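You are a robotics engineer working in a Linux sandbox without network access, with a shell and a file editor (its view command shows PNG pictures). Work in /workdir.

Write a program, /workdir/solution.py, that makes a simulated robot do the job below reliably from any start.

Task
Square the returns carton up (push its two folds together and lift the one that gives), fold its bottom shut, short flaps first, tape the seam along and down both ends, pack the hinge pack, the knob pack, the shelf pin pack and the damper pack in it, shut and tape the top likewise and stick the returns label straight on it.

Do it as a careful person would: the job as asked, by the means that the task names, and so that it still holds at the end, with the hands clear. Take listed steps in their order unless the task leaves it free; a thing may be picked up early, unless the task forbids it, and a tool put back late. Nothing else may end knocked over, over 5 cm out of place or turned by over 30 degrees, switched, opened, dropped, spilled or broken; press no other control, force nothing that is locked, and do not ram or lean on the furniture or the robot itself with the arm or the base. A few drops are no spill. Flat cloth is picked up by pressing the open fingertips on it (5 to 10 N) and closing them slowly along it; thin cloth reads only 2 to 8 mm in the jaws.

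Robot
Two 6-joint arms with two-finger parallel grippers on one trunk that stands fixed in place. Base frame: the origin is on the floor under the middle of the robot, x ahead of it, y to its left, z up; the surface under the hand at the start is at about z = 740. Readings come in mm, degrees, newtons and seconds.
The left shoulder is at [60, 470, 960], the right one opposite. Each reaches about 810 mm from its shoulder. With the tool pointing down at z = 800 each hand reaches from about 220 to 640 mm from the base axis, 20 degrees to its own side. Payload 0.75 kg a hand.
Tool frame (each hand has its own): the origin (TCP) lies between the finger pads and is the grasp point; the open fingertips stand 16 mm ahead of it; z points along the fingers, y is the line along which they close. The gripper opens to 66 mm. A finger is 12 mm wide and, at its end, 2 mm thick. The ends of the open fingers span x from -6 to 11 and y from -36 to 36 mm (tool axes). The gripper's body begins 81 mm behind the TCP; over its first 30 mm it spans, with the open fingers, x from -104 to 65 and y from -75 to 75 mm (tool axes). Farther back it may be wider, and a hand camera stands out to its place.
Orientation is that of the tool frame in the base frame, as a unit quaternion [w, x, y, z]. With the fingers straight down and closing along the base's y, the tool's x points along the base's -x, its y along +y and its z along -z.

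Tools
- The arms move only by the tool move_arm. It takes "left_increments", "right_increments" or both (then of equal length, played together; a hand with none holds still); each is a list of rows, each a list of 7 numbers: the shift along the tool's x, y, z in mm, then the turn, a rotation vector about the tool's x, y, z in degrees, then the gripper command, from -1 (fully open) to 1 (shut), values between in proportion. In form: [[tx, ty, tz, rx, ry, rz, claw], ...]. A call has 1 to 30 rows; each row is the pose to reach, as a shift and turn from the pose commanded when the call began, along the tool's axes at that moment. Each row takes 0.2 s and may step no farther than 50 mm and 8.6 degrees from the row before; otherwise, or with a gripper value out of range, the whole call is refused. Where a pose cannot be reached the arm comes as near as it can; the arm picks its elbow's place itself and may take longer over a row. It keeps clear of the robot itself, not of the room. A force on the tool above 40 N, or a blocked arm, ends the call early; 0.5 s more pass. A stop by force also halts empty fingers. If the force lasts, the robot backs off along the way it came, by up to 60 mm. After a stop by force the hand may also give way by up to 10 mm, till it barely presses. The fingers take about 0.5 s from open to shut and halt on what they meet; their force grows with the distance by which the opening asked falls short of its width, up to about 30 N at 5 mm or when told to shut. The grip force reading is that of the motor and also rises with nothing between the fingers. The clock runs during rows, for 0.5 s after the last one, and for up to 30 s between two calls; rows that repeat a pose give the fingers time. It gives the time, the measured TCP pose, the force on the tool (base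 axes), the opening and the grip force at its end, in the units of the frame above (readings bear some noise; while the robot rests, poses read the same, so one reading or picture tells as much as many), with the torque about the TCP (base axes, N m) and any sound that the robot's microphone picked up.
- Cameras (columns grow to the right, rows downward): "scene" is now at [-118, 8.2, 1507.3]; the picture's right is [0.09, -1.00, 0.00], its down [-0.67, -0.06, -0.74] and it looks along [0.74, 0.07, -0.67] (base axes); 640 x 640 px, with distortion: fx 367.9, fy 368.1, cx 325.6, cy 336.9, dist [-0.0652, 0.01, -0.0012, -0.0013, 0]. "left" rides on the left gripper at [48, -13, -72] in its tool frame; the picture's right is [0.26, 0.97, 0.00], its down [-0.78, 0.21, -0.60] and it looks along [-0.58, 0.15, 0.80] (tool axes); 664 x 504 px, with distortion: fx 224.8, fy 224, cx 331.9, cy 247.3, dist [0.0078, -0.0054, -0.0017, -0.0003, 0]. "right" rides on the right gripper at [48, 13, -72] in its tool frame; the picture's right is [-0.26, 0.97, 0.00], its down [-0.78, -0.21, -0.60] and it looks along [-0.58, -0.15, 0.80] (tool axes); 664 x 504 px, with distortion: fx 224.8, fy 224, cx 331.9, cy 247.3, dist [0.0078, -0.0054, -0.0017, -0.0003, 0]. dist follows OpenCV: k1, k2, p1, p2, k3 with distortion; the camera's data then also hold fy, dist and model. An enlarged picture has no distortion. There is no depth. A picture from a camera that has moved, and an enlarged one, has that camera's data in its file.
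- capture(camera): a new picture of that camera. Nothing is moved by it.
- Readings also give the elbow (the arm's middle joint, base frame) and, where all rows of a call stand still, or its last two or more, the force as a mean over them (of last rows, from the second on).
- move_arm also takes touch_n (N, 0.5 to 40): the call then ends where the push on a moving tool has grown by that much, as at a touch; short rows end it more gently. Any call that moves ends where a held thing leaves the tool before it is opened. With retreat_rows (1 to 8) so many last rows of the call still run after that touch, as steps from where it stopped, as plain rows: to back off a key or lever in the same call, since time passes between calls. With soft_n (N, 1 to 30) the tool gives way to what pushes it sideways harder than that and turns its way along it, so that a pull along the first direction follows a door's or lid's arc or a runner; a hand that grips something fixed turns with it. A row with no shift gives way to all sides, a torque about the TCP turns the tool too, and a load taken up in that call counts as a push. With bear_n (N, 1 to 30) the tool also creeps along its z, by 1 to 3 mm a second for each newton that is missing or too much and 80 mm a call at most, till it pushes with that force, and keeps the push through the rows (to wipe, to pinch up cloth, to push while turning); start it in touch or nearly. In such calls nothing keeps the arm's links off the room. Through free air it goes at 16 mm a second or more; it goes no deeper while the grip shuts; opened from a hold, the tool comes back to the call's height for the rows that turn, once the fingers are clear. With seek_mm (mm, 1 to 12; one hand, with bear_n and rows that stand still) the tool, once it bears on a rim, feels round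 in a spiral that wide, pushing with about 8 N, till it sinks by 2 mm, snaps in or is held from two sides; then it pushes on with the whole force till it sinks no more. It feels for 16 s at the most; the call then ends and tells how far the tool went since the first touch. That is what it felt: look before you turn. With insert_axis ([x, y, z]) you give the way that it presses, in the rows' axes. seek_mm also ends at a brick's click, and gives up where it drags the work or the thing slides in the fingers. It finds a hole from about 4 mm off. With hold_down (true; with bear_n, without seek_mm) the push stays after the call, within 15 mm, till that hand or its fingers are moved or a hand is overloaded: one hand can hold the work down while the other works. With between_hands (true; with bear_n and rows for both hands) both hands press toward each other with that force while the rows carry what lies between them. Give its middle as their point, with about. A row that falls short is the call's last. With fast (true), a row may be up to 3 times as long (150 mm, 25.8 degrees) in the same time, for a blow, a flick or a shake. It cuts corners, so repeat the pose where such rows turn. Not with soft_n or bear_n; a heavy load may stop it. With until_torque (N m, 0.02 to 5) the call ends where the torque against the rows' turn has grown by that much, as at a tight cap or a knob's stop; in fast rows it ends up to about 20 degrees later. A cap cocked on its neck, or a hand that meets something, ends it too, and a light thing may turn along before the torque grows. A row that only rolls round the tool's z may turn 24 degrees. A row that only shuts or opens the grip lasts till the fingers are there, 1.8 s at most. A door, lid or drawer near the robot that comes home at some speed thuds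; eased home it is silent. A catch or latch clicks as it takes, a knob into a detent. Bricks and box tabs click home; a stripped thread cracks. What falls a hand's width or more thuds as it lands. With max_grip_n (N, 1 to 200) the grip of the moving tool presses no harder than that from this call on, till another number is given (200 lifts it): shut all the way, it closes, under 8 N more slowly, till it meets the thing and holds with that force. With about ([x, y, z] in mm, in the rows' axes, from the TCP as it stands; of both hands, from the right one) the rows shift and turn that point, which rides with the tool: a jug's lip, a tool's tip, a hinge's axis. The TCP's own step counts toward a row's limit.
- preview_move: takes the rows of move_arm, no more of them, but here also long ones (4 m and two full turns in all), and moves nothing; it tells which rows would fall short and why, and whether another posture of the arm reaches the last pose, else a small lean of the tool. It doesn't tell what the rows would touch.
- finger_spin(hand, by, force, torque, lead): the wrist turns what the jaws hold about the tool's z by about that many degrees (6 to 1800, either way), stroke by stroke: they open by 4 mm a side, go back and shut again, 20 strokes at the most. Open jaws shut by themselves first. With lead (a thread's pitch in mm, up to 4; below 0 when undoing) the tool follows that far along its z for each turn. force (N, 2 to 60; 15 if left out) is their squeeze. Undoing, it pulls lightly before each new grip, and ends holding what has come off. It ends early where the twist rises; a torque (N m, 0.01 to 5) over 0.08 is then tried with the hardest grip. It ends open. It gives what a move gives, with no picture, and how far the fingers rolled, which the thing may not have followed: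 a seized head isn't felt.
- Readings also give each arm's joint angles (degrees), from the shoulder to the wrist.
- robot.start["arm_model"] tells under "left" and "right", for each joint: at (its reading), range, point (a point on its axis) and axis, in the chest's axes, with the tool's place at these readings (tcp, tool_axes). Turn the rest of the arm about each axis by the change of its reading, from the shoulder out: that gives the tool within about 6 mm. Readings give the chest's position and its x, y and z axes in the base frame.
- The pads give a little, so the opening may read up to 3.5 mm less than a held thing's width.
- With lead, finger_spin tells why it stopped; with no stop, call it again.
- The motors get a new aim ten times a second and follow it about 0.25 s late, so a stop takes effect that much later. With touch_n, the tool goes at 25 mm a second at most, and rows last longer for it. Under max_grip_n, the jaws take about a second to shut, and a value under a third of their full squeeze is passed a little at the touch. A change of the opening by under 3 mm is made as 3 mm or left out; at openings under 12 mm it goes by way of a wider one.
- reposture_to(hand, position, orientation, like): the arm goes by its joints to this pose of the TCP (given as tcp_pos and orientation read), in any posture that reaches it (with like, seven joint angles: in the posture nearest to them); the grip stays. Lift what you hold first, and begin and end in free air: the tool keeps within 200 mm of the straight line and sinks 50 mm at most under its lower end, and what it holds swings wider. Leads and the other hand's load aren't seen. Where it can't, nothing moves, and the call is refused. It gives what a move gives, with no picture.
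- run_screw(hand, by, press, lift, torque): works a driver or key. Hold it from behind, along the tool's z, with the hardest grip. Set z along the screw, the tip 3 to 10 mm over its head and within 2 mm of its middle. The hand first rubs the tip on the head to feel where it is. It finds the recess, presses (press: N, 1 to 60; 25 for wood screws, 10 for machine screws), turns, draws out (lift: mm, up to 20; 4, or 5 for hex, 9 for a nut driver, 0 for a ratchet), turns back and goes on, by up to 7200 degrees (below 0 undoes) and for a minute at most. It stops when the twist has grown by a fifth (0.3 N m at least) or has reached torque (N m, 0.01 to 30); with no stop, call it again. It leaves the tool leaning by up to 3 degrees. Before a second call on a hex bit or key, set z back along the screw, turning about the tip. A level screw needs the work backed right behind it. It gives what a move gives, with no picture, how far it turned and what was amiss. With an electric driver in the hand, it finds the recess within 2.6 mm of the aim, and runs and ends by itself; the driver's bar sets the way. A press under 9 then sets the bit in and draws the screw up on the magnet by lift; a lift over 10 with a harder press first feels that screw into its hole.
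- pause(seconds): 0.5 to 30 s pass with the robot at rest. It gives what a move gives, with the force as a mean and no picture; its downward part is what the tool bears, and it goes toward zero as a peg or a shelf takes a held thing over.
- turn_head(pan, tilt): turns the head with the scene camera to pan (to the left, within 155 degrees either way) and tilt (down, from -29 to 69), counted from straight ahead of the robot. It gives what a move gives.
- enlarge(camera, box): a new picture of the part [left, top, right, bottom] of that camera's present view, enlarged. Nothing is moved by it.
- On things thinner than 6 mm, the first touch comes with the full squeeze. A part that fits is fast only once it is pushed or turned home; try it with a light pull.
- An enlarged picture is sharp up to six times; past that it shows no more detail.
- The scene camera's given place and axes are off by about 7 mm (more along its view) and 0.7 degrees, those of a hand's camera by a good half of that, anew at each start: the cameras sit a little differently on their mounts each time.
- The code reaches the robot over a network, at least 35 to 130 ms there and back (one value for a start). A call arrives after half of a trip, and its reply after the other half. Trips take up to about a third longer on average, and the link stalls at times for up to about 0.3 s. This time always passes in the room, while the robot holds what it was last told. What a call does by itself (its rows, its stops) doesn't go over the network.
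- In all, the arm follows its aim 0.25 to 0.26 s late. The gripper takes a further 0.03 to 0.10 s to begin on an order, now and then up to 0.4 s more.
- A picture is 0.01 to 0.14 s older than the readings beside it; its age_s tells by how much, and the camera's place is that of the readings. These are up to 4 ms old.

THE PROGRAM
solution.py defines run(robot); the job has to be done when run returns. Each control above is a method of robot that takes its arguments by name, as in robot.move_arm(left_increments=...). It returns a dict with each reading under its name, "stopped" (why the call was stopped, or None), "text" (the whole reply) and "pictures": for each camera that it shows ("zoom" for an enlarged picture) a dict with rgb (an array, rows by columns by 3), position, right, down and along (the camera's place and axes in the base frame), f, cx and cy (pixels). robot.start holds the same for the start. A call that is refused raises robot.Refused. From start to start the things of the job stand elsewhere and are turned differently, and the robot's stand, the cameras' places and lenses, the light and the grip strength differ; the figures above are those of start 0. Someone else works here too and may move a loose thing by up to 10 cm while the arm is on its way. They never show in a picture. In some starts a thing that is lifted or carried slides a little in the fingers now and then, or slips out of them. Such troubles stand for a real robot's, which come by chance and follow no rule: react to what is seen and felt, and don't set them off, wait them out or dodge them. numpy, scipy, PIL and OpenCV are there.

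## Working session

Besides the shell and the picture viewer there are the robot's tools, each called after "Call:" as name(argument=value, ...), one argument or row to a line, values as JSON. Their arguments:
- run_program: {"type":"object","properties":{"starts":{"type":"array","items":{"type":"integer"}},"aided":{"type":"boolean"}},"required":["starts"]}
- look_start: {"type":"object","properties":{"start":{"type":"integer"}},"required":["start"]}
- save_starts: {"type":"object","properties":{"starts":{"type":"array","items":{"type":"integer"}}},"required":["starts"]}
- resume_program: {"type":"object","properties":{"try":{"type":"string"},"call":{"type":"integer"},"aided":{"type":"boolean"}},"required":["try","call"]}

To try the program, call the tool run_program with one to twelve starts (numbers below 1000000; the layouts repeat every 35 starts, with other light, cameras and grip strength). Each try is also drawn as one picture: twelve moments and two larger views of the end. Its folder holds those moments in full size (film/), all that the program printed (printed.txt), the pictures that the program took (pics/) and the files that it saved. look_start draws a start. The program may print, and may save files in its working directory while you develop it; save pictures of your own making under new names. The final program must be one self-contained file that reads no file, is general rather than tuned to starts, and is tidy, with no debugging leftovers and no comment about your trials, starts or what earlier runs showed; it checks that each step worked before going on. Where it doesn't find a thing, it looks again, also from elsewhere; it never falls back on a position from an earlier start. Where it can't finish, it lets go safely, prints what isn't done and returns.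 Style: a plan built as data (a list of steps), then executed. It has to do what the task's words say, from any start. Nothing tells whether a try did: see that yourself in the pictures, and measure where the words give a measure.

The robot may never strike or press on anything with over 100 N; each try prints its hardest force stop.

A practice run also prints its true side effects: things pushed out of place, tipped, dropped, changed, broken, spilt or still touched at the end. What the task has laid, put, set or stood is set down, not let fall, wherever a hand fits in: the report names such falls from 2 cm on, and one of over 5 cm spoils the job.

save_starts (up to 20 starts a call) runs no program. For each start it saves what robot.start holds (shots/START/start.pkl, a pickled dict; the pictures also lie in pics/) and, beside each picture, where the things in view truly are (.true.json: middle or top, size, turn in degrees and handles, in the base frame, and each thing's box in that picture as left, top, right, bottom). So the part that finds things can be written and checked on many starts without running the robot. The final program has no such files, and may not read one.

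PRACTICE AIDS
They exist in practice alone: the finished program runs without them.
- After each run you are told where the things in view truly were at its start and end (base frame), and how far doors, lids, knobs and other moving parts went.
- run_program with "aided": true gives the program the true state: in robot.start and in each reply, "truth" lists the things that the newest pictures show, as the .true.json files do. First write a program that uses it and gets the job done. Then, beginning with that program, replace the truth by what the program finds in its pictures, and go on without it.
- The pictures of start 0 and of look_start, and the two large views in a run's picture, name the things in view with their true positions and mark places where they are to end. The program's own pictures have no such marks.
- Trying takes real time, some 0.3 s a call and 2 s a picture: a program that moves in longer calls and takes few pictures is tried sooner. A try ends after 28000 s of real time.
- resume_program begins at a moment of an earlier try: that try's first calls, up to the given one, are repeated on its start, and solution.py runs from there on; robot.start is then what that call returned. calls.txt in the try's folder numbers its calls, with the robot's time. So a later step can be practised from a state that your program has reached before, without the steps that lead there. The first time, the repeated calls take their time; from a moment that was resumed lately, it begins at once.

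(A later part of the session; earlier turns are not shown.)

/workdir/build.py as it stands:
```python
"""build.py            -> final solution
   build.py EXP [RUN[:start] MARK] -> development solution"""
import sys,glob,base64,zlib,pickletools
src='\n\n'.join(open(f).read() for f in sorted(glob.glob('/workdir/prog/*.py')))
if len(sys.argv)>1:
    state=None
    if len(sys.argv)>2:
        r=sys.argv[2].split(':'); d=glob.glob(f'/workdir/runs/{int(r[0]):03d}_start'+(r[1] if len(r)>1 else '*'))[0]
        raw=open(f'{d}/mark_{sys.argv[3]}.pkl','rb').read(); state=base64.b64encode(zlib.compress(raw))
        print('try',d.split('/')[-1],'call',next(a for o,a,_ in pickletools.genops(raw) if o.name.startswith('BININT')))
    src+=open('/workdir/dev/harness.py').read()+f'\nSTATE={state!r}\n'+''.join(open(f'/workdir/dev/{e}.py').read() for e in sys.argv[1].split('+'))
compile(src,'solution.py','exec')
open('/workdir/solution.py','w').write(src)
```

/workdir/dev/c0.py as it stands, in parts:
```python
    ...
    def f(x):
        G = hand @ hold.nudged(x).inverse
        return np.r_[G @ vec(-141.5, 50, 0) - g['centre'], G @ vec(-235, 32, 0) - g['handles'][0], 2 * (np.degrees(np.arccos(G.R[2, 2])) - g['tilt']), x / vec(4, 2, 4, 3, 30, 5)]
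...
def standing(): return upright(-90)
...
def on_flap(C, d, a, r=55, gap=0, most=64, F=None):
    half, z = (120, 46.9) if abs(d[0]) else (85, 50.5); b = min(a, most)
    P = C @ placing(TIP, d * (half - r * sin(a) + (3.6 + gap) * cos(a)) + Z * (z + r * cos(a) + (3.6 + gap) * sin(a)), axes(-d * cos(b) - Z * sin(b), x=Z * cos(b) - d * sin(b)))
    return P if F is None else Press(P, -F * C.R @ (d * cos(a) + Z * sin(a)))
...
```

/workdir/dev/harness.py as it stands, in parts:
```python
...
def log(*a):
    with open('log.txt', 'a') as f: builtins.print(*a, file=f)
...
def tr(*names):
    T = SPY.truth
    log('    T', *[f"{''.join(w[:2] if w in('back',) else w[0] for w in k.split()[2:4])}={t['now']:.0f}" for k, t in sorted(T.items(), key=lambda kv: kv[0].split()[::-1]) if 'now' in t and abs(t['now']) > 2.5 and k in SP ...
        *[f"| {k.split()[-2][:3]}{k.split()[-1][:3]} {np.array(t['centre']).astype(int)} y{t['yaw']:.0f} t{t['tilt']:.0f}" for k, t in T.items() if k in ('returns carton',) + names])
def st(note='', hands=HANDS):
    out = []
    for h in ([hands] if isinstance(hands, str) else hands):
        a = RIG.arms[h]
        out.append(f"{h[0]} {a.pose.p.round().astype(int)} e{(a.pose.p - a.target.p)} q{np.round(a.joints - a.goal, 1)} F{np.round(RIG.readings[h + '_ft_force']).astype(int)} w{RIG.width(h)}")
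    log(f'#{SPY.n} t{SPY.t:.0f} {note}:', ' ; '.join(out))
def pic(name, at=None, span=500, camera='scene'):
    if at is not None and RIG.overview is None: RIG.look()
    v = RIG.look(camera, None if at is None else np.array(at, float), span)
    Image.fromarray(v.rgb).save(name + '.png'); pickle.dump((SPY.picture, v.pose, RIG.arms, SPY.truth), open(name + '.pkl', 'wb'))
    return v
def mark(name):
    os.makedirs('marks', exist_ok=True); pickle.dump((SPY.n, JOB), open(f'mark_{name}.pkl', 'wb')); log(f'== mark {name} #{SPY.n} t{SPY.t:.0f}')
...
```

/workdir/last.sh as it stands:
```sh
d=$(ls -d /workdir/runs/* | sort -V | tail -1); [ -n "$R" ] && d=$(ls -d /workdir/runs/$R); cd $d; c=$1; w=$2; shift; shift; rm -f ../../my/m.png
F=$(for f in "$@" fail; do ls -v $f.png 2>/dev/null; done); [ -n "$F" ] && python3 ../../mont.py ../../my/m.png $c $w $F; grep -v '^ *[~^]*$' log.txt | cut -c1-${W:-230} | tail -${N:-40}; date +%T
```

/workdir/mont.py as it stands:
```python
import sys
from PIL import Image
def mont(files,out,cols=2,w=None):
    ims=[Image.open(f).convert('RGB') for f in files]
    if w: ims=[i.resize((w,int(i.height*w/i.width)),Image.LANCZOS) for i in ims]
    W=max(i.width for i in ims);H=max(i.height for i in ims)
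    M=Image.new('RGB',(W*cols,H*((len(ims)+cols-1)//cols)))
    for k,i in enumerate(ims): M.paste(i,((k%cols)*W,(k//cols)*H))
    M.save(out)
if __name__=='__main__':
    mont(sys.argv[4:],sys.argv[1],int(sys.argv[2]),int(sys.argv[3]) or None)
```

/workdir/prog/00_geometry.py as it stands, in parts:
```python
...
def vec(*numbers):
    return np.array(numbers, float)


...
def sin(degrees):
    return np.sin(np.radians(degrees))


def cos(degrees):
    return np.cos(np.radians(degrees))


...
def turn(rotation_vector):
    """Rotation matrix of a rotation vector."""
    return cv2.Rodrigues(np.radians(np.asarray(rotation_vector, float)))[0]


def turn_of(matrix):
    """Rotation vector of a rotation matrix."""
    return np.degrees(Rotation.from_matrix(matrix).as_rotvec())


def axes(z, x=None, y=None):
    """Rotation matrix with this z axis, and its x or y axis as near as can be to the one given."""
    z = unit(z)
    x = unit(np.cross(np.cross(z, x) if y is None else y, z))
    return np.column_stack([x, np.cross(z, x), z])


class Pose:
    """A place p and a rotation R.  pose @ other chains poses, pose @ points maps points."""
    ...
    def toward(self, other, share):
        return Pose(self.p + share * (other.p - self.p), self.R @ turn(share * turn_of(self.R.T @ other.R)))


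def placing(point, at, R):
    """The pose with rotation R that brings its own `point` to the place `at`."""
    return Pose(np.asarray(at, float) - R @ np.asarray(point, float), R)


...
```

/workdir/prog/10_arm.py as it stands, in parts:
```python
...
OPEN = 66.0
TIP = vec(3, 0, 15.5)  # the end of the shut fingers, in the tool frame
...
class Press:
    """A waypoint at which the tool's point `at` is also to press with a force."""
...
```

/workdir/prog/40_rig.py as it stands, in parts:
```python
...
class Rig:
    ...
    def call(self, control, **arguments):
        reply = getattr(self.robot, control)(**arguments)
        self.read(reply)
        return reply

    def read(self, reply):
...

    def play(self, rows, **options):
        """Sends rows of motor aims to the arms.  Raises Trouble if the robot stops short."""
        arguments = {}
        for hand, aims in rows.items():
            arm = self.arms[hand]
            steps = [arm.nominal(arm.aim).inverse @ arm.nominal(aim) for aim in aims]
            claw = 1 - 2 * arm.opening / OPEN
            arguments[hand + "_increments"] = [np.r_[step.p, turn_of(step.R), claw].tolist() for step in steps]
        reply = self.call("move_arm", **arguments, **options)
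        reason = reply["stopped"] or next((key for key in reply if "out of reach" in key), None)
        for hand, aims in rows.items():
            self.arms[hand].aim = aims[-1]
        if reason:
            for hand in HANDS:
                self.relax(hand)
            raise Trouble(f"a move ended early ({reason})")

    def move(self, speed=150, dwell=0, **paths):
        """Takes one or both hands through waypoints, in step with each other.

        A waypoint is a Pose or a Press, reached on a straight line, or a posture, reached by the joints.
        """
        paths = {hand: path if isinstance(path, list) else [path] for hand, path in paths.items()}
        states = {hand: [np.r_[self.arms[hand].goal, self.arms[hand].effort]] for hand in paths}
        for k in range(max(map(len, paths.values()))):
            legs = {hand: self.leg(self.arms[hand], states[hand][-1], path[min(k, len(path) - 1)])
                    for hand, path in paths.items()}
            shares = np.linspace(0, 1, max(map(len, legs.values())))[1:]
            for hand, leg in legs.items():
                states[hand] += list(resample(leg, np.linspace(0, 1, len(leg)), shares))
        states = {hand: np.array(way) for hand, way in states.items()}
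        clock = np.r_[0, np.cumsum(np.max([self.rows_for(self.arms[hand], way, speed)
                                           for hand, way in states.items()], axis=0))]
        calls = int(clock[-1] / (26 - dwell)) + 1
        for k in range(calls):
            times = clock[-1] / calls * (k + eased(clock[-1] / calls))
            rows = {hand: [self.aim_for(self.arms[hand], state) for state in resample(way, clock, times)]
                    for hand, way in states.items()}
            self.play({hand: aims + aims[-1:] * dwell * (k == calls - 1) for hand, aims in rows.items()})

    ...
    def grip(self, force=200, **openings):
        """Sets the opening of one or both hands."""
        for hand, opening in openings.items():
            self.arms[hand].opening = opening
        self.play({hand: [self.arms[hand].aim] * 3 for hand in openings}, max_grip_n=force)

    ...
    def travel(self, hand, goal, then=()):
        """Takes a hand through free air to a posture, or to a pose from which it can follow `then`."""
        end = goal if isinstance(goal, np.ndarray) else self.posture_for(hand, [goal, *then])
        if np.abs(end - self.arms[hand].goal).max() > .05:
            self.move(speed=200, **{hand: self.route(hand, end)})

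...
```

```bash
cd /workdir && N=70 ./last.sh 4 400 'b?' 'c?' | grep -v 'hold change'
```

```text
side 20
#152 move_arm: heard: snap
side 40
side 60
side 80
side 100
strip 50
straight -150
straight -170
straight -190
straight -210
straight -230
straight -250
#166 move_arm: stopped in row 4 (right hand): the force on the tool passed its limit at 40 N (the readings are from after the stop); the commanded pose is now the measured one
Traceback (most recent call last):
  File "solution.py", line 865, in run
    try: experiment(JOB, RIG)
  File "solution.py", line 926, in experiment
    C = C0; see('b1')
  File "solution.py", line 916, in see
    def see(k): rig.move(right=R(-180, 10, 62) + 190 * side); pic(k, C @ vec(-120, 0, 0), 260); rig.move(right=R(-170, 30, 35))
  File "solution.py", line 852, in _checked_move
    out = _move(s, *a, **k); (c, r), (d, e) = s.left.balls(s.left.goal), s.right.balls(s.right.goal)
  File "solution.py", line 642, in move
    self.play({hand: aims + aims[-1:] * dwell * (k == calls - 1) for hand, aims in rows.items()})
  File "solution.py", line 619, in play
    raise Trouble(f"a move ended early ({reason})")
sol.Trouble: a move ended early (stopped in row 4 (right hand): the force on the tool passed its limit at 40 N (the readings are from after the stop); the commanded pose is now the measured one)
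    T bab=90 fb=90 lb=92 rb=92 lw=88 | retcar [ 331 -227  876] y-33 t90
04:37:47
```

View /workdir/my/m.png

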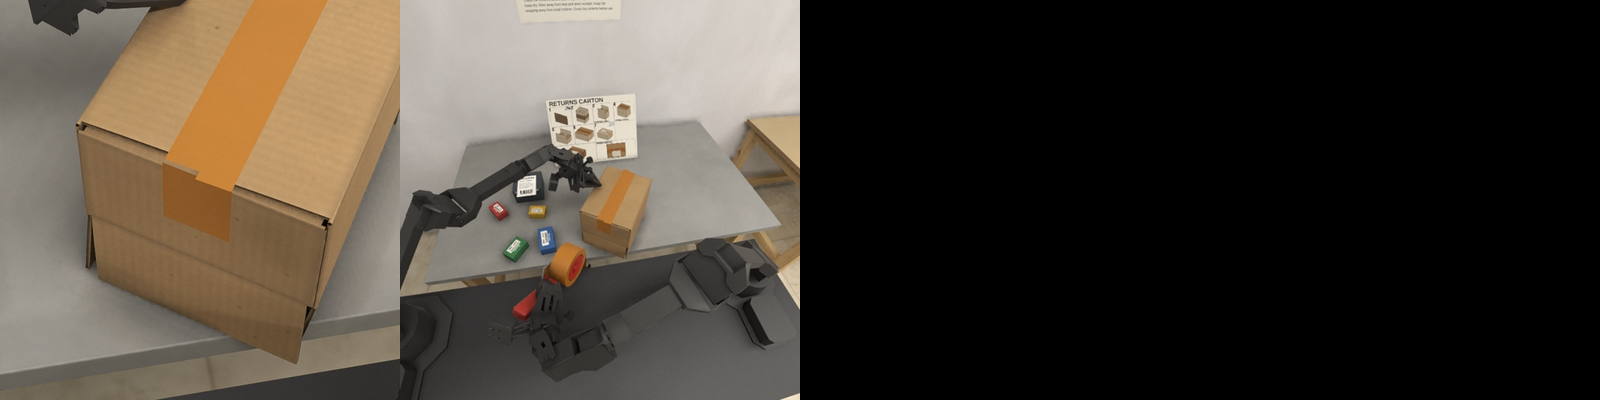

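```bash
cd /workdir && cat >> dev/c0.py <<'EOF'
ENDS = dict(left=-1, right=1)
def from_end(s, pitch, roll=0):
    up = vec(-s * sin(pitch), 0, cos(pitch))
    return axes(vec(-s * cos(pitch), 0, -sin(pitch)), x=up * cos(roll) - Y * sin(roll)), Y * cos(roll) + up * sin(roll)
def fork(C, s, x, u, z, roll=0, finger=-1, pitch=36):
    R, o = from_end(s, pitch, roll)
    return C @ placing(TIP, vec(s * x, 85 - u, 50.5 + z) - finger * 34 * o, R)
def both(rig, f, **k): rig.move(**{h: f(s) for h, s in ENDS.items()}, **k)
EOF
cat > dev/k1.py <<'EOF'
def experiment(job, rig):
    pic('s'); C = standing(); log(C.p, C.yaw); tr()
    def show(k, p=True):
        st(k); tr()
        if p: pic(k, C.p + 60 * Z, 420)
    def short(s, a, u=50): return fork(C, s, 120 - 40 * sin(a) + 3.6 * cos(a), u, -3.6 + 40 * cos(a) + 3.6 * sin(a))
    def pr(P, s, F, finger): return Press(P, C.R @ vec(*F), TIP + finger * 34 * np.sign(P.R[:, 1] @ (C.R[:, 1] + Z)) * Y)
    both(rig, lambda s: [fork(C, s, 135, 119, 45), fork(C, s, 135, 50, 45), short(s, 40)], speed=100); show('b0')
    both(rig, lambda s: [pr(short(s, a), s, (0, 0, -5 * (a - 40) / 60), -1) for a in (55, 70, 85, 100)], speed=50); show('b1'); mark('down')
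    for k, rolls in enumerate(([15, 30], [45, 60], [72, 85])):
        both(rig, lambda s: [pr(fork(C, s, 80, 50, -7, r), s, (0, 0, -6), -1) for r in rolls], speed=60); show(f'b{2 + k}')
    mark('rolled')
    both(rig, lambda s: [pr(fork(C, s, 41, 52, z, np.degrees(np.arcsin((z - 3.6) / 55)), 1), s, (0, 0, -4), 1) for z in (46, 36)], speed=60); show('b5')
    both(rig, lambda s: [pr(fork(C, s, 41, 52, z, np.degrees(np.arcsin((z - 3.6) / 55)), 1), s, (0, 0, -5), 1) for z in (25, 14, 3.6)], speed=60, dwell=5); show('b6'); mark('far')
    C = standing()
    both(rig, lambda s: fork(C, s, 50, 52, 70, 0, 1, 45), speed=100); tr(); rig.grip(left=0)
    hold = fork(C, -1, 45, 50, 3.6, 0, 0, 50)
    rig.move(speed=60, left=[hold + 65 * Z, Press(hold, -16 * Z)], right=fork(C, 1, 150, 150, 90, 0, 0, 36)); tr(); C = standing()
    rig.obstacles['carton'] = [(C, (250, 180, 276))]
    def near(a, **k):
        P = on_flap(C + 25 * C.R[:, 0], -Y, a, **k); Q = P.pose if isinstance(P, Press) else P
        Q2 = placing(TIP, Q @ TIP, Q.R @ turn(180 * Z)); return Press(Q2, P.force) if isinstance(P, Press) else Q2
    rig.travel('right', near(0, gap=25), [near(a) for a in range(0, 91, 15)])
    for k, A in enumerate(([0, 10, 20], [30, 45], [60, 75, 90])):
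        rig.move(speed=70, right=[near(a, F=4) for a in A]); show(f'c{k}')
    rig.call('pause', seconds=3)
    rig.move(speed=70, right=[near(a) for a in (75, 60, 45, 30)], left=[hold + z * Z for z in (0, 20, 45, 70)]); show('c3'); mark('creased')
EOF
python3 build.py c0+k1 33 k0; python3 dry.py
```

```text
try 033_start0 call 53
    !! #72 right wrist singular [ 36. -15. 116.  60.   5.  42.]
```

Call:
resume_program(
  try="033_start0",
  call=53,
  aided=true,
)

```text
start 0: the program ran to its end; ended at 169 s after 30 calls; force stops 0; side effects: returns carton is still touched; returns carton back is still touched; returns carton back bottom is still touched; returns carton front bottom is still touched; returns carton left bottom is still touched; picture: runs/045_start0/film.png
truly, at the start (base frame, mm): returns carton middle [450.0, -65.0, 742.0], turned -90.0 degrees; hinge pack middle [348.0, 120.0, 759.0], turned -171.0 degrees; returns carton inside top [405.0, -65.0, 828.0], turned -90.0 degrees; knob pack middle [331.0, 227.0, 758.0], turned 142.0 degrees; shelf pin pack middle [495.0, 147.0, 755.0], turned -100.0 degrees; damper pack middle [528.0, 309.0, 756.0], turned 36.0 degrees; returns label middle [595.0, 180.0, 815.0], turned -90.0 degrees; returns carton front bottom flap middle [356.0, -65.0, 742.0], turned to 0.0 degrees (shut 90.0, open 0.0); returns carton left bottom flap middle [360.0, -30.0, 749.0], turned to 0.0 degrees (shut 90.0, open 0.0); returns carton back bottom flap middle [356.0, -235.0, 752.0], turned to 0.0 degrees (shut 90.0, open 0.0); label feeder middle [621.0, 180.0, 777.0], turned -90.0 degrees; returns carton left wall middle [450.0, -30.0, 749.0], turned to 2.0 degrees (shut 90.0, open 0.0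); returns carton back wall middle [450.0, -235.0, 752.0], turned to 178.0 degrees (shut 90.0, open 0.0); returns carton left top flap middle [540.0, -30.0, 749.0], turned to 0.0 degrees (shut 90.0, open 0.0); returns carton front top flap middle [544.0, -65.0, 742.0], turned to 0.0 degrees (shut 90.0, open 0.0); returns carton back top flap middle [544.0, -235.0, 752.0], turned to 0.0 degrees (shut 90.0, open 0.0)
truly, at the end (base frame, mm): returns carton middle [268.0, -77.0, 932.0], turned -77.0 degrees; hinge pack middle [349.0, 114.0, 759.0], turned -175.0 degrees; returns carton inside top [353.0, -63.0, 978.0], turned -77.0 degrees; knob pack middle [331.0, 227.0, 758.0], turned 142.0 degrees; shelf pin pack middle [495.0, 147.0, 755.0], turned -100.0 degrees; damper pack middle [528.0, 309.0, 756.0], turned 36.0 degrees; returns label middle [595.0, 180.0, 815.0], turned -90.0 degrees; returns carton front bottom flap middle [269.0, -89.0, 1025.0], turned to 0.3 degrees (shut 90.0, open 0.0); returns carton back bottom flap middle [439.0, -56.0, 1028.0], turned to 0.7 degrees (shut 90.0, open 0.0); returns carton left bottom flap middle [334.0, 9.0, 996.0], turned to 82.3 degrees (shut 90.0, open 0.0); returns carton back wall middle [438.0, -44.0, 935.0], turned to 92.3 degrees (shut 90.0, open 0.0); returns carton left wall middle [326.0, 57.0, 949.0], turned to 87.7 degrees (shut 90.0, open 0.0); returns carton right bottom flap middle [374.0, -152.0, 993.0], turned to 56.6 degrees (shut 90.0, open 0.0); returns carton front top flap middle [266.0, -65.0, 839.0], turned to -1.0 degrees (shut 90.0, open 0.0); returns carton right wall middle [381.0, -178.0, 918.0], turned to 87.7 degrees (shut 90.0, open 0.0); returns carton back top flap middle [436.0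, -32.0, 842.0], turned to 1.4 degrees (shut 90.0, open 0.0)
truly, parts that move: returns carton front bottom flap turns from 90 (shut) to 0 (open) degrees: 0 at the start, -6.7 to 1.5 on the way, 0.3 at the end; returns carton left bottom flap turns from 90 (shut) to 0 (open) degrees: 0 at the start, 0 to 106.1 on the way, 82.3 at the end; returns carton back bottom flap turns from 90 (shut) to 0 (open) degrees: 0 at the start, -5.5 to 43.9 on the way, 0.7 at the end; returns carton left wall turns from 90 (shut) to 0 (open) degrees: 2 at the start, 2 to 117.5 on the way, 87.7 at the end; returns carton back wall turns from 90 (shut) to 0 (open) degrees: 178 at the start, 62.5 to 178 on the way, 92.3 at the end; returns carton left top flap turns from 90 (shut) to 0 (open) degrees: 0 at the start, -0.2 to 0 on the way, -0.2 at the end; returns carton front top flap turns from 90 (shut) to 0 (open) degrees: 0 at the start, -1 to 4.2 on the way, -1 at the end; returns carton back top flap turns from 90 (shut) to 0 (open) degrees: 0 at the start, -2.4 to 3.6 on the way, 1.4 at the end
```

```bash
cd /workdir && N=70 ./last.sh 4 400 'b?' 'c?' | sed 's/ q\[[^]]*\]//g'
```

```text
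[414.7 -53.9 876.3] -83.9768263106672
    T lb=51 rb=48 lw=86 | retcar [329 -60 876] y-82 t90
#55 t116 b0: l [471  63 962] e[-0.6 -1.3 -1.2] F[-5  3  0] w66.0 ; r [ 495 -157  962] e[ 0.1 -0.1 -0.7] F[-5 -1  0] w66.0
    T lb=51 rb=48 lw=86 | retcar [329 -60 876] y-82 t90
#57 t118 b1: l [471  45 924] e[-2.6 -2.6 -2.2] F[1 0 6] w66.0 ; r [ 491 -139  926] e[-2.4  1.7 -0.5] F[1 1 6] w66.0
    T lb=106 rb=103 bat=4 lw=88 | retcar [333 -64 876] y-82 t90
== mark down #58 t118
#59 t120 b2: l [469  34 943] e[-2.1 -2.5  1.9] F[ 1 -3  3] w66.0 ; r [ 488 -130  942] e[-1.   0.5  1.7] F[-2  0  3] w66.0
    T bab=6 lb=99 rb=99 lw=88 | retcar [333 -64 876] y-82 t90
#61 t123 b3: l [463  29 954] e[1.7 1.3 2.3] F[ 3 -3  6] w65.6 ; r [ 480 -127  954] e[ 2.7 -3.1  2.6] F[6 3 5] w65.6
    T bab=23 lb=97 rb=97 lw=88 | retcar [327 -65 876] y-82 t90
#63 t126 b4: l [450  25 956] e[ 2.2  2.7 -0.5] F[ 6 -4  5] w65.6 ; r [ 467 -126  956] e[ 3.5 -4.3 -0.2] F[7 2 3] w65.6
    T bab=44 lb=101 rb=100 lw=88 | retcar [324 -65 876] y-82 t90
== mark rolled #64 t126
#65 t129 b5: l [416  15 951] e[ 0.7  2.3 -3.3] F[ 5 -2  2] w66.0 ; r [ 431 -123  952] e[ 1.7 -3.1 -1.3] F[5 1 2] w66.0
    T bab=20 lb=92 rb=90 lw=88 | retcar [279 -68 876] y-83 t90
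#67 t132 b6: l [417  11 930] e[ 8.7  9.7 -6.7] F[-6 12  6] w66.0 ; r [ 431 -120  938] e[ 11.  -10.8   1.1] F[ 1 -7 10] w66.0
    T bab=20 lb=94 rb=89 lw=88 | retcar [283 -67 876] y-83 t90
== mark far #68 t132
    T lb=82 rb=76 lw=88 | retcar [259 -68 899] y-82 t72
    T fb=-5 lb=81 rb=57 lw=87 | retcar [242 -77 881] y-82 t89
#75 t158 c0: l [415  11 951] e[17.4  9.1 10.5] F[-1  7 20] w2.4 ; r [ 242 -102  992] e[-6.7  2.4 -2. ] F[-7 -1 -4] w66.0
    T lb=82 rb=57 lw=88 | retcar [254 -85 894] y-79 t93
#77 t160 c1: l [416  11 951] e[18.2  9.6 10.5] F[ 3  5 19] w2.4 ; r [245 -90 983] e[-28.7  11.1  -4.4] F[-15  -3  -2] w66.0
    T lb=82 rb=57 lw=88 | retcar [255 -89 897] y-78 t94
#79 t163 c2: l [424  16 951] e[26.5 14.  10.4] F[ 5  5 16] w2.4 ; r [254 -80 952] e[-42.9  19.1  -0.3] F[-18  -1  12] w66.0
    T lb=82 rb=57 lw=88 | retcar [265 -79 887] y-79 t91
#82 t169 c3: l [ 422   19 1007] e[24.8 17.5 -3.1] F[ 6  0 -4] w3.1 ; r [251 -99 991] e[-8.3  4.4 -2. ] F[-4  0  1] w66.0
    T lb=82 rb=57 lw=88 | retcar [268 -77 932] y-77 t89
== mark creased #83 t169
04:47:44
```

View /workdir/my/m.png

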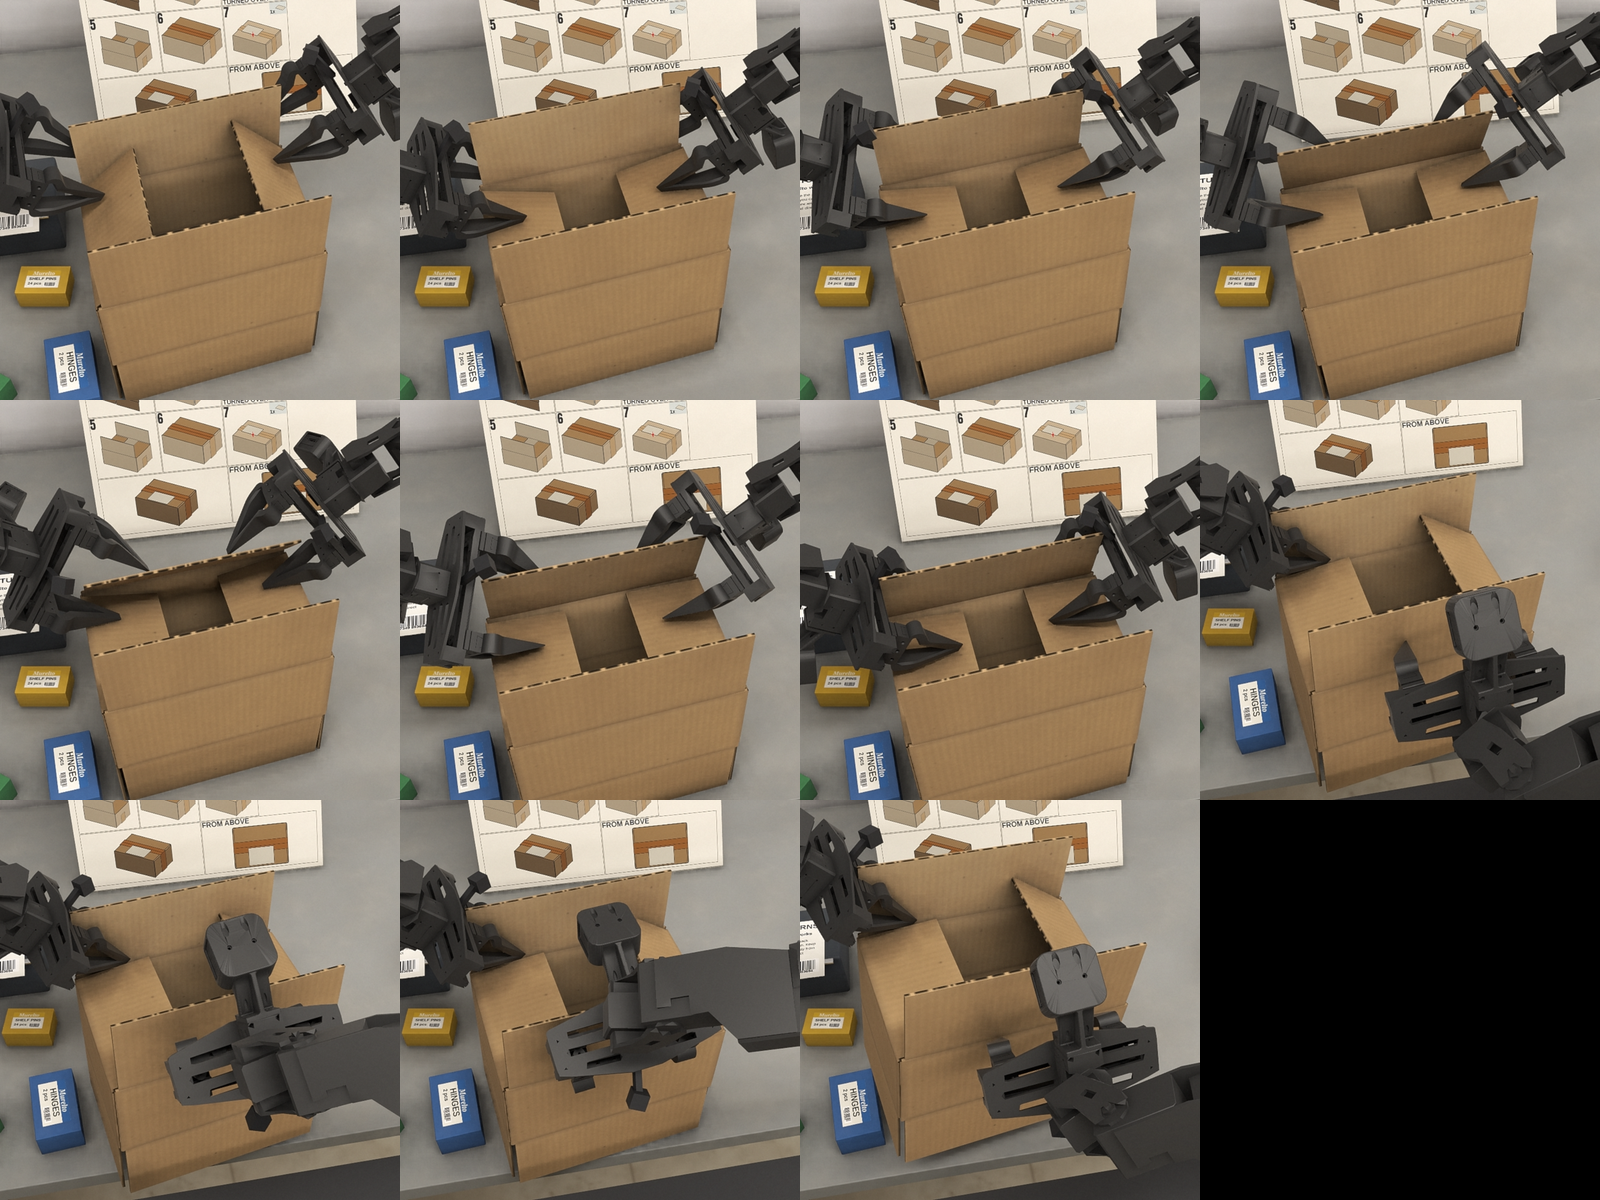

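```bash
cd /workdir && python3 - <<'EOF'
s=open('prog/40_rig.py').read()
s=s.replace('''    def play(self, rows, **options):
        """Sends rows of motor aims to the arms.  Raises Trouble if the robot stops short."""
''','''    def play(self, rows, opening=None, **options):
        """Sends rows of motor aims to the arms, whose fingers go evenly to `opening` meanwhile.

        Raises Trouble if the robot stops short.
        """
''')
s=s.replace('''            claw = 1 - 2 * arm.opening / OPEN
            arguments[hand + "_increments"] = [np.r_[step.p, turn_of(step.R), claw].tolist() for step in steps]
''','''            widths = np.linspace(arm.opening, arm.opening if opening is None else opening, len(aims) + 1)[1:]
            arm.opening = widths[-1]
            arguments[hand + "_increments"] = [np.r_[step.p, turn_of(step.R), 1 - 2 * width / OPEN].tolist()
                                               for step, width in zip(steps, widths)]
''')
s=s.replace("def move(self, speed=150, dwell=0, **paths):","def move(self, speed=150, dwell=0, opening=None, **paths):")
s=s.replace("for hand, aims in rows.items()})\n\n    @staticmethod\n    def leg","for hand, aims in rows.items()}, opening)\n\n    @staticmethod\n    def leg")
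open('prog/40_rig.py','w').write(s)
EOF
cat >> dev/c0.py <<'EOF'
def fork(C, s, x, u, z, roll=0, w=66, F=0, pitch=31):
    R, o = from_end(s, pitch, roll); finger = TIP - R.T @ o * (w / 2 + 1)
    return Press(C @ placing(finger, vec(s * x, 85 - u, 50.5 + z), R), -F * Z, finger)
def on_long(C, s, a, gap=0, F=0, r=60):
    R = turn(-45 * (s > 0) * np.interp(a, (20, 90), (1, .3)) * Z) @ from_end(s, 45)[0]; d = -s * Y
    return Press(C @ placing(TIP, d * (85 - r * sin(a) + (6 + gap) * cos(a)) + Z * (50.5 + r * cos(a) + (6 + gap) * sin(a)), R), -F * C.R @ (d * cos(a) + Z * sin(a)))
EOF
cat > dev/k1.py <<'EOF'
def experiment(job, rig):
    pic('s'); C = standing(); log(C.p, C.yaw); tr()
    def show(k, p=True):
        st(k); tr()
        if p: pic(k, C.p + 60 * Z, 420)
    rig.grip(force=10, left=66, right=66)
    both(rig, lambda s: [fork(C, s, 135, 119, 45), fork(C, s, 135, 52, 45), fork(C, s, 102, 52, 30)], speed=100)
    both(rig, lambda s: [fork(C, s, 95, 52, 12, F=3), fork(C, s, 92, 52, 0, F=12)], speed=50); show('b1')
    both(rig, lambda s: [fork(C, s, 92, 52, -r / 40, r, F=12) for r in range(15, 91, 15)], speed=80); show('b2')
    both(rig, lambda s: fork(C, s, 92, 52, -2.3, 90, 30, F=12), speed=12, opening=30); rig.call('pause', seconds=3); show('b3'); mark('rolled')
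    both(rig, lambda s: fork(C, s, 92, 52, -2.3, 90, 66, F=12), speed=15, opening=66); tr()
    both(rig, lambda s: [fork(C, s, 92, 52, -2, 75, F=12), fork(C, s, 92, 52, -1.5, 60, F=12), fork(C, s, 92, 52, 0, 60), fork(C, s, 135, 52, 12, 60), fork(C, s, 175, 52, 35, 60)], speed=80); show('b4'); mark('far')
    C = standing(); rig.grip(left=0, right=0); a0 = dict(left=SPY.truth['returns carton back bottom flap']['now'], right=0)
    rig.move(**{h: [on_long(C + 50 * Z + s * 150 * C.R[:, 0], s, a0[h], 15), on_long(C + 50 * Z, s, a0[h], 15), on_long(C, s, a0[h], 15)] for h, s in ENDS.items()}); show('b5')
    rig.move(speed=50, **{h: on_long(C, s, a0[h], F=1.5) for h, s in ENDS.items()}); tr()
    for k, A in enumerate(([.15, .3], [.45, .6], [.75, .9, 1])):
        rig.move(speed=60, **{h: [on_long(C, s, a0[h] + (90 - a0[h]) * a, F=3.5) for a in A] for h, s in ENDS.items()}); show(f'c{k}')
    rig.call('pause', seconds=4)
    both(rig, lambda s: [on_long(C, s, a) for a in (75, 60, 45)] + [on_long(C + 40 * Z, s, 40)], speed=80); show('c3'); mark('creased')
    C = standing()
    def end(C, s, gap=0, F=0, z=15): return Press(C @ placing(TIP, (s * (127 + gap), 0, z), from_end(s, 48)[0]), -s * F * C.R[:, 0])
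    both(rig, lambda s: [end(C, s, 15, z=140), end(C, s, 15)]); rig.grip(left=66, right=66)
    D = Pose((405, -165, C.p[2]), turn(-40 * Z))
    both(rig, lambda s: [end(C, s, 0, 3)], speed=50); show('c4')
    both(rig, lambda s: [end(C.toward(D, k / 6), s, 0, 3) for k in range(1, 7)], speed=100); show('c5')
    both(rig, lambda s: [end(D, s, 15)], speed=50); show('c6'); mark('turned')
EOF
python3 build.py c0+k1 33 k0; python3 dry.py
```

```text
try 033_start0 call 53
```

Call:
resume_program(
  try="033_start0",
  call=53,
  aided=true,
)

```text
start 0: the program ran to its end; ended at 139 s after 15 calls; force stops 0; side effects: none; picture: runs/046_start0/film.png
truly, at the start (base frame, mm): returns carton middle [450.0, -65.0, 742.0], turned -90.0 degrees; hinge pack middle [348.0, 120.0, 759.0], turned -171.0 degrees; returns carton inside top [405.0, -65.0, 828.0], turned -90.0 degrees; knob pack middle [331.0, 227.0, 758.0], turned 142.0 degrees; shelf pin pack middle [495.0, 147.0, 755.0], turned -100.0 degrees; damper pack middle [528.0, 309.0, 756.0], turned 36.0 degrees; returns label middle [595.0, 180.0, 815.0], turned -90.0 degrees; returns carton front bottom flap middle [356.0, -65.0, 742.0], turned to 0.0 degrees (shut 90.0, open 0.0); returns carton left bottom flap middle [360.0, -30.0, 749.0], turned to 0.0 degrees (shut 90.0, open 0.0); returns carton back bottom flap middle [356.0, -235.0, 752.0], turned to 0.0 degrees (shut 90.0, open 0.0); label feeder middle [621.0, 180.0, 777.0], turned -90.0 degrees; returns carton left wall middle [450.0, -30.0, 749.0], turned to 2.0 degrees (shut 90.0, open 0.0); returns carton back wall middle [450.0, -235.0, 752.0], turned to 178.0 degrees (shut 90.0, open 0.0); returns carton left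 top flap middle [540.0, -30.0, 749.0], turned to 0.0 degrees (shut 90.0, open 0.0); returns carton front top flap middle [544.0, -65.0, 742.0], turned to 0.0 degrees (shut 90.0, open 0.0); returns carton back top flap middle [544.0, -235.0, 752.0], turned to 0.0 degrees (shut 90.0, open 0.0)
truly, at the end (base frame, mm): returns carton middle [328.0, -65.0, 876.0], turned -82.0 degrees; hinge pack middle [349.0, 114.0, 759.0], turned -175.0 degrees; returns carton inside top [414.0, -54.0, 921.0], turned -82.0 degrees; knob pack middle [331.0, 227.0, 758.0], turned 142.0 degrees; shelf pin pack middle [495.0, 147.0, 755.0], turned -100.0 degrees; damper pack middle [528.0, 309.0, 756.0], turned 36.0 degrees; returns label middle [595.0, 180.0, 815.0], turned -90.0 degrees; returns carton right bottom flap middle [427.0, -135.0, 924.0], turned to 88.7 degrees (shut 90.0, open 0.0); returns carton left bottom flap middle [403.0, 21.0, 928.0], turned to 83.9 degrees (shut 90.0, open 0.0); returns carton right wall middle [431.0, -178.0, 876.0], turned to 87.8 degrees (shut 90.0, open 0.0); returns carton left wall middle [399.0, 64.0, 876.0], turned to 87.8 degrees (shut 90.0, open 0.0); returns carton back bottom flap middle [474.0, -52.0, 960.0], turned to 40.3 degrees (shut 90.0, open 0.0); returns carton back wall middle [501.0, -49.0, 876.0], turned to 92.2 degrees (shut 90.0, open 0.0); returns carton right top flap middle [431.0, -178.0, 787.0], turned to 0.2 degrees (shut 90.0, open 0.0); returns carton left top flap middle [399.0, 64.0, 787.0], turned to -0.2 degrees (shut 90.0, open 0.0); returns carton front bottom flap middle [327.0, -65.0, 970.0], turned to -1.4 degrees (shut 90.0, open 0.0)
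truly, parts that move: returns carton front bottom flap turns from 90 (shut) to 0 (open) degrees: 0 at the start, -1.5 to 0 on the way, -1.4 at the end; returns carton left bottom flap turns from 90 (shut) to 0 (open) degrees: 0 at the start, 0 to 103 on the way, 83.9 at the end; returns carton back bottom flap turns from 90 (shut) to 0 (open) degrees: 0 at the start, -1.5 to 75.3 on the way, 40.3 at the end; returns carton left wall turns from 90 (shut) to 0 (open) degrees: 2 at the start, 2 to 87.8 on the way, 87.8 at the end; returns carton back wall turns from 90 (shut) to 0 (open) degrees: 178 at the start, 92.2 to 178 on the way, 92.2 at the end; returns carton left top flap turns from 90 (shut) to 0 (open) degrees: 0 at the start, -0.2 to 0 on the way, -0.2 at the end; returns carton front top flap turns from 90 (shut) to 0 (open) degrees: 0 at the start, 0 to 0.4 on the way, 0.4 at the end; returns carton back top flap turns from 90 (shut) to 0 (open) degrees: 0 at the start, 0 to 2 on the way, 2 at the end
```

```bash
cd /workdir && N=70 ./last.sh 4 400 'b?' 'c?' | sed 's/ q\[[^]]*\]//g'
```

```text
[415.2 -53.4 876.2] -83.4856561762013
    T lb=51 rb=48 lw=86 | retcar [329 -60 876] y-82 t90
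#57 t119 b1: l [470  59 929] e[ 0.2 -1.  -3.3] F[ 1 -1 12] w66.0 ; r [ 492 -152  928] e[-1.8 -0.3 -4.2] F[-1  0 14] w66.0
    T lb=103 rb=103 lw=88 | retcar [330 -64 876] y-82 t90
#59 t124 b2: l [439  39 959] e[-1.7  1.  -3. ] F[ 4 -3  8] w64.9 ; r [ 460 -138  958] e[-0.5 -1.8 -3.1] F[5 1 8] w64.9
    T bab=54 lb=98 rb=98 lw=88 | retcar [337 -63 876] y-82 t90
#62 t131 b3: l [439  47 942] e[-0.6 -0.2 -4. ] F[ 0 -2 15] w28.2 ; r [ 463 -145  942] e[ 0.7  0.2 -3.7] F[ 1  3 14] w28.9
    T bab=75 lb=99 rb=98 lw=88 | retcar [338 -63 876] y-82 t90
== mark rolled #63 t131
    T bab=55 lb=99 rb=99 lw=88 | retcar [334 -64 876] y-82 t90
#65 t137 b4: l [447 125 994] e[-0.8 -0.4  0.6] F[ 6 -3 -1] w66.0 ; r [ 486 -221  995] e[-0.9 -0.4  1. ] F[ 1  0 -3] w66.0
    T bab=40 lb=84 rb=89 lw=88 | retcar [328 -65 876] y-82 t90
== mark far #66 t137
recent call last):
  File "solution.py", line 870, in run
    try: experiment(JOB, RIG)
  File "solution.py", line 945, in experiment
    rig.move(**{h: [on_long(C + 50 * Z + s * 150 * C.R[:, 0], s, a0[h], 15), on_long(C + 50 * Z, s, a0[h], 15), on_long(C, s, a0[h], 15)] for h, s in ENDS.items()}); show('b5')
  File "solution.py", line 857, in _checked_move
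    out = _move(s, *a, **k); (c, r), (d, e) = s.left.balls(s.left.goal), s.right.balls(s.right.goal)
  File "solution.py", line 634, in move
    legs = {hand: self.leg(self.arms[hand], states[hand][-1], path[min(k, len(path) - 1)])
  File "solution.py", line 849, in _checked_leg
    way = _leg(arm, state, waypoint); c, r = arm.balls(way[:, :6])
  File "solution.py", line 655, in leg
    way = arm.track(state[:6], [waypoint.pose if isinstance(waypoint, Press) else waypoint])
  File "solution.py", line 250, in track
    way.append(self.posture(start.toward(pose, (k + 1) / count), way[-1]))
  File "solution.py", line 240, in posture
    raise Unreachable(f"the {self.name} hand cannot reach {pose.p.round()}")
sol.Unreachable: the right hand cannot reach [ 313. -172. 1046.]
    T bab=40 lb=84 rb=89 lw=88 | retcar [328 -65 876] y-82 t90
04:49:51
```

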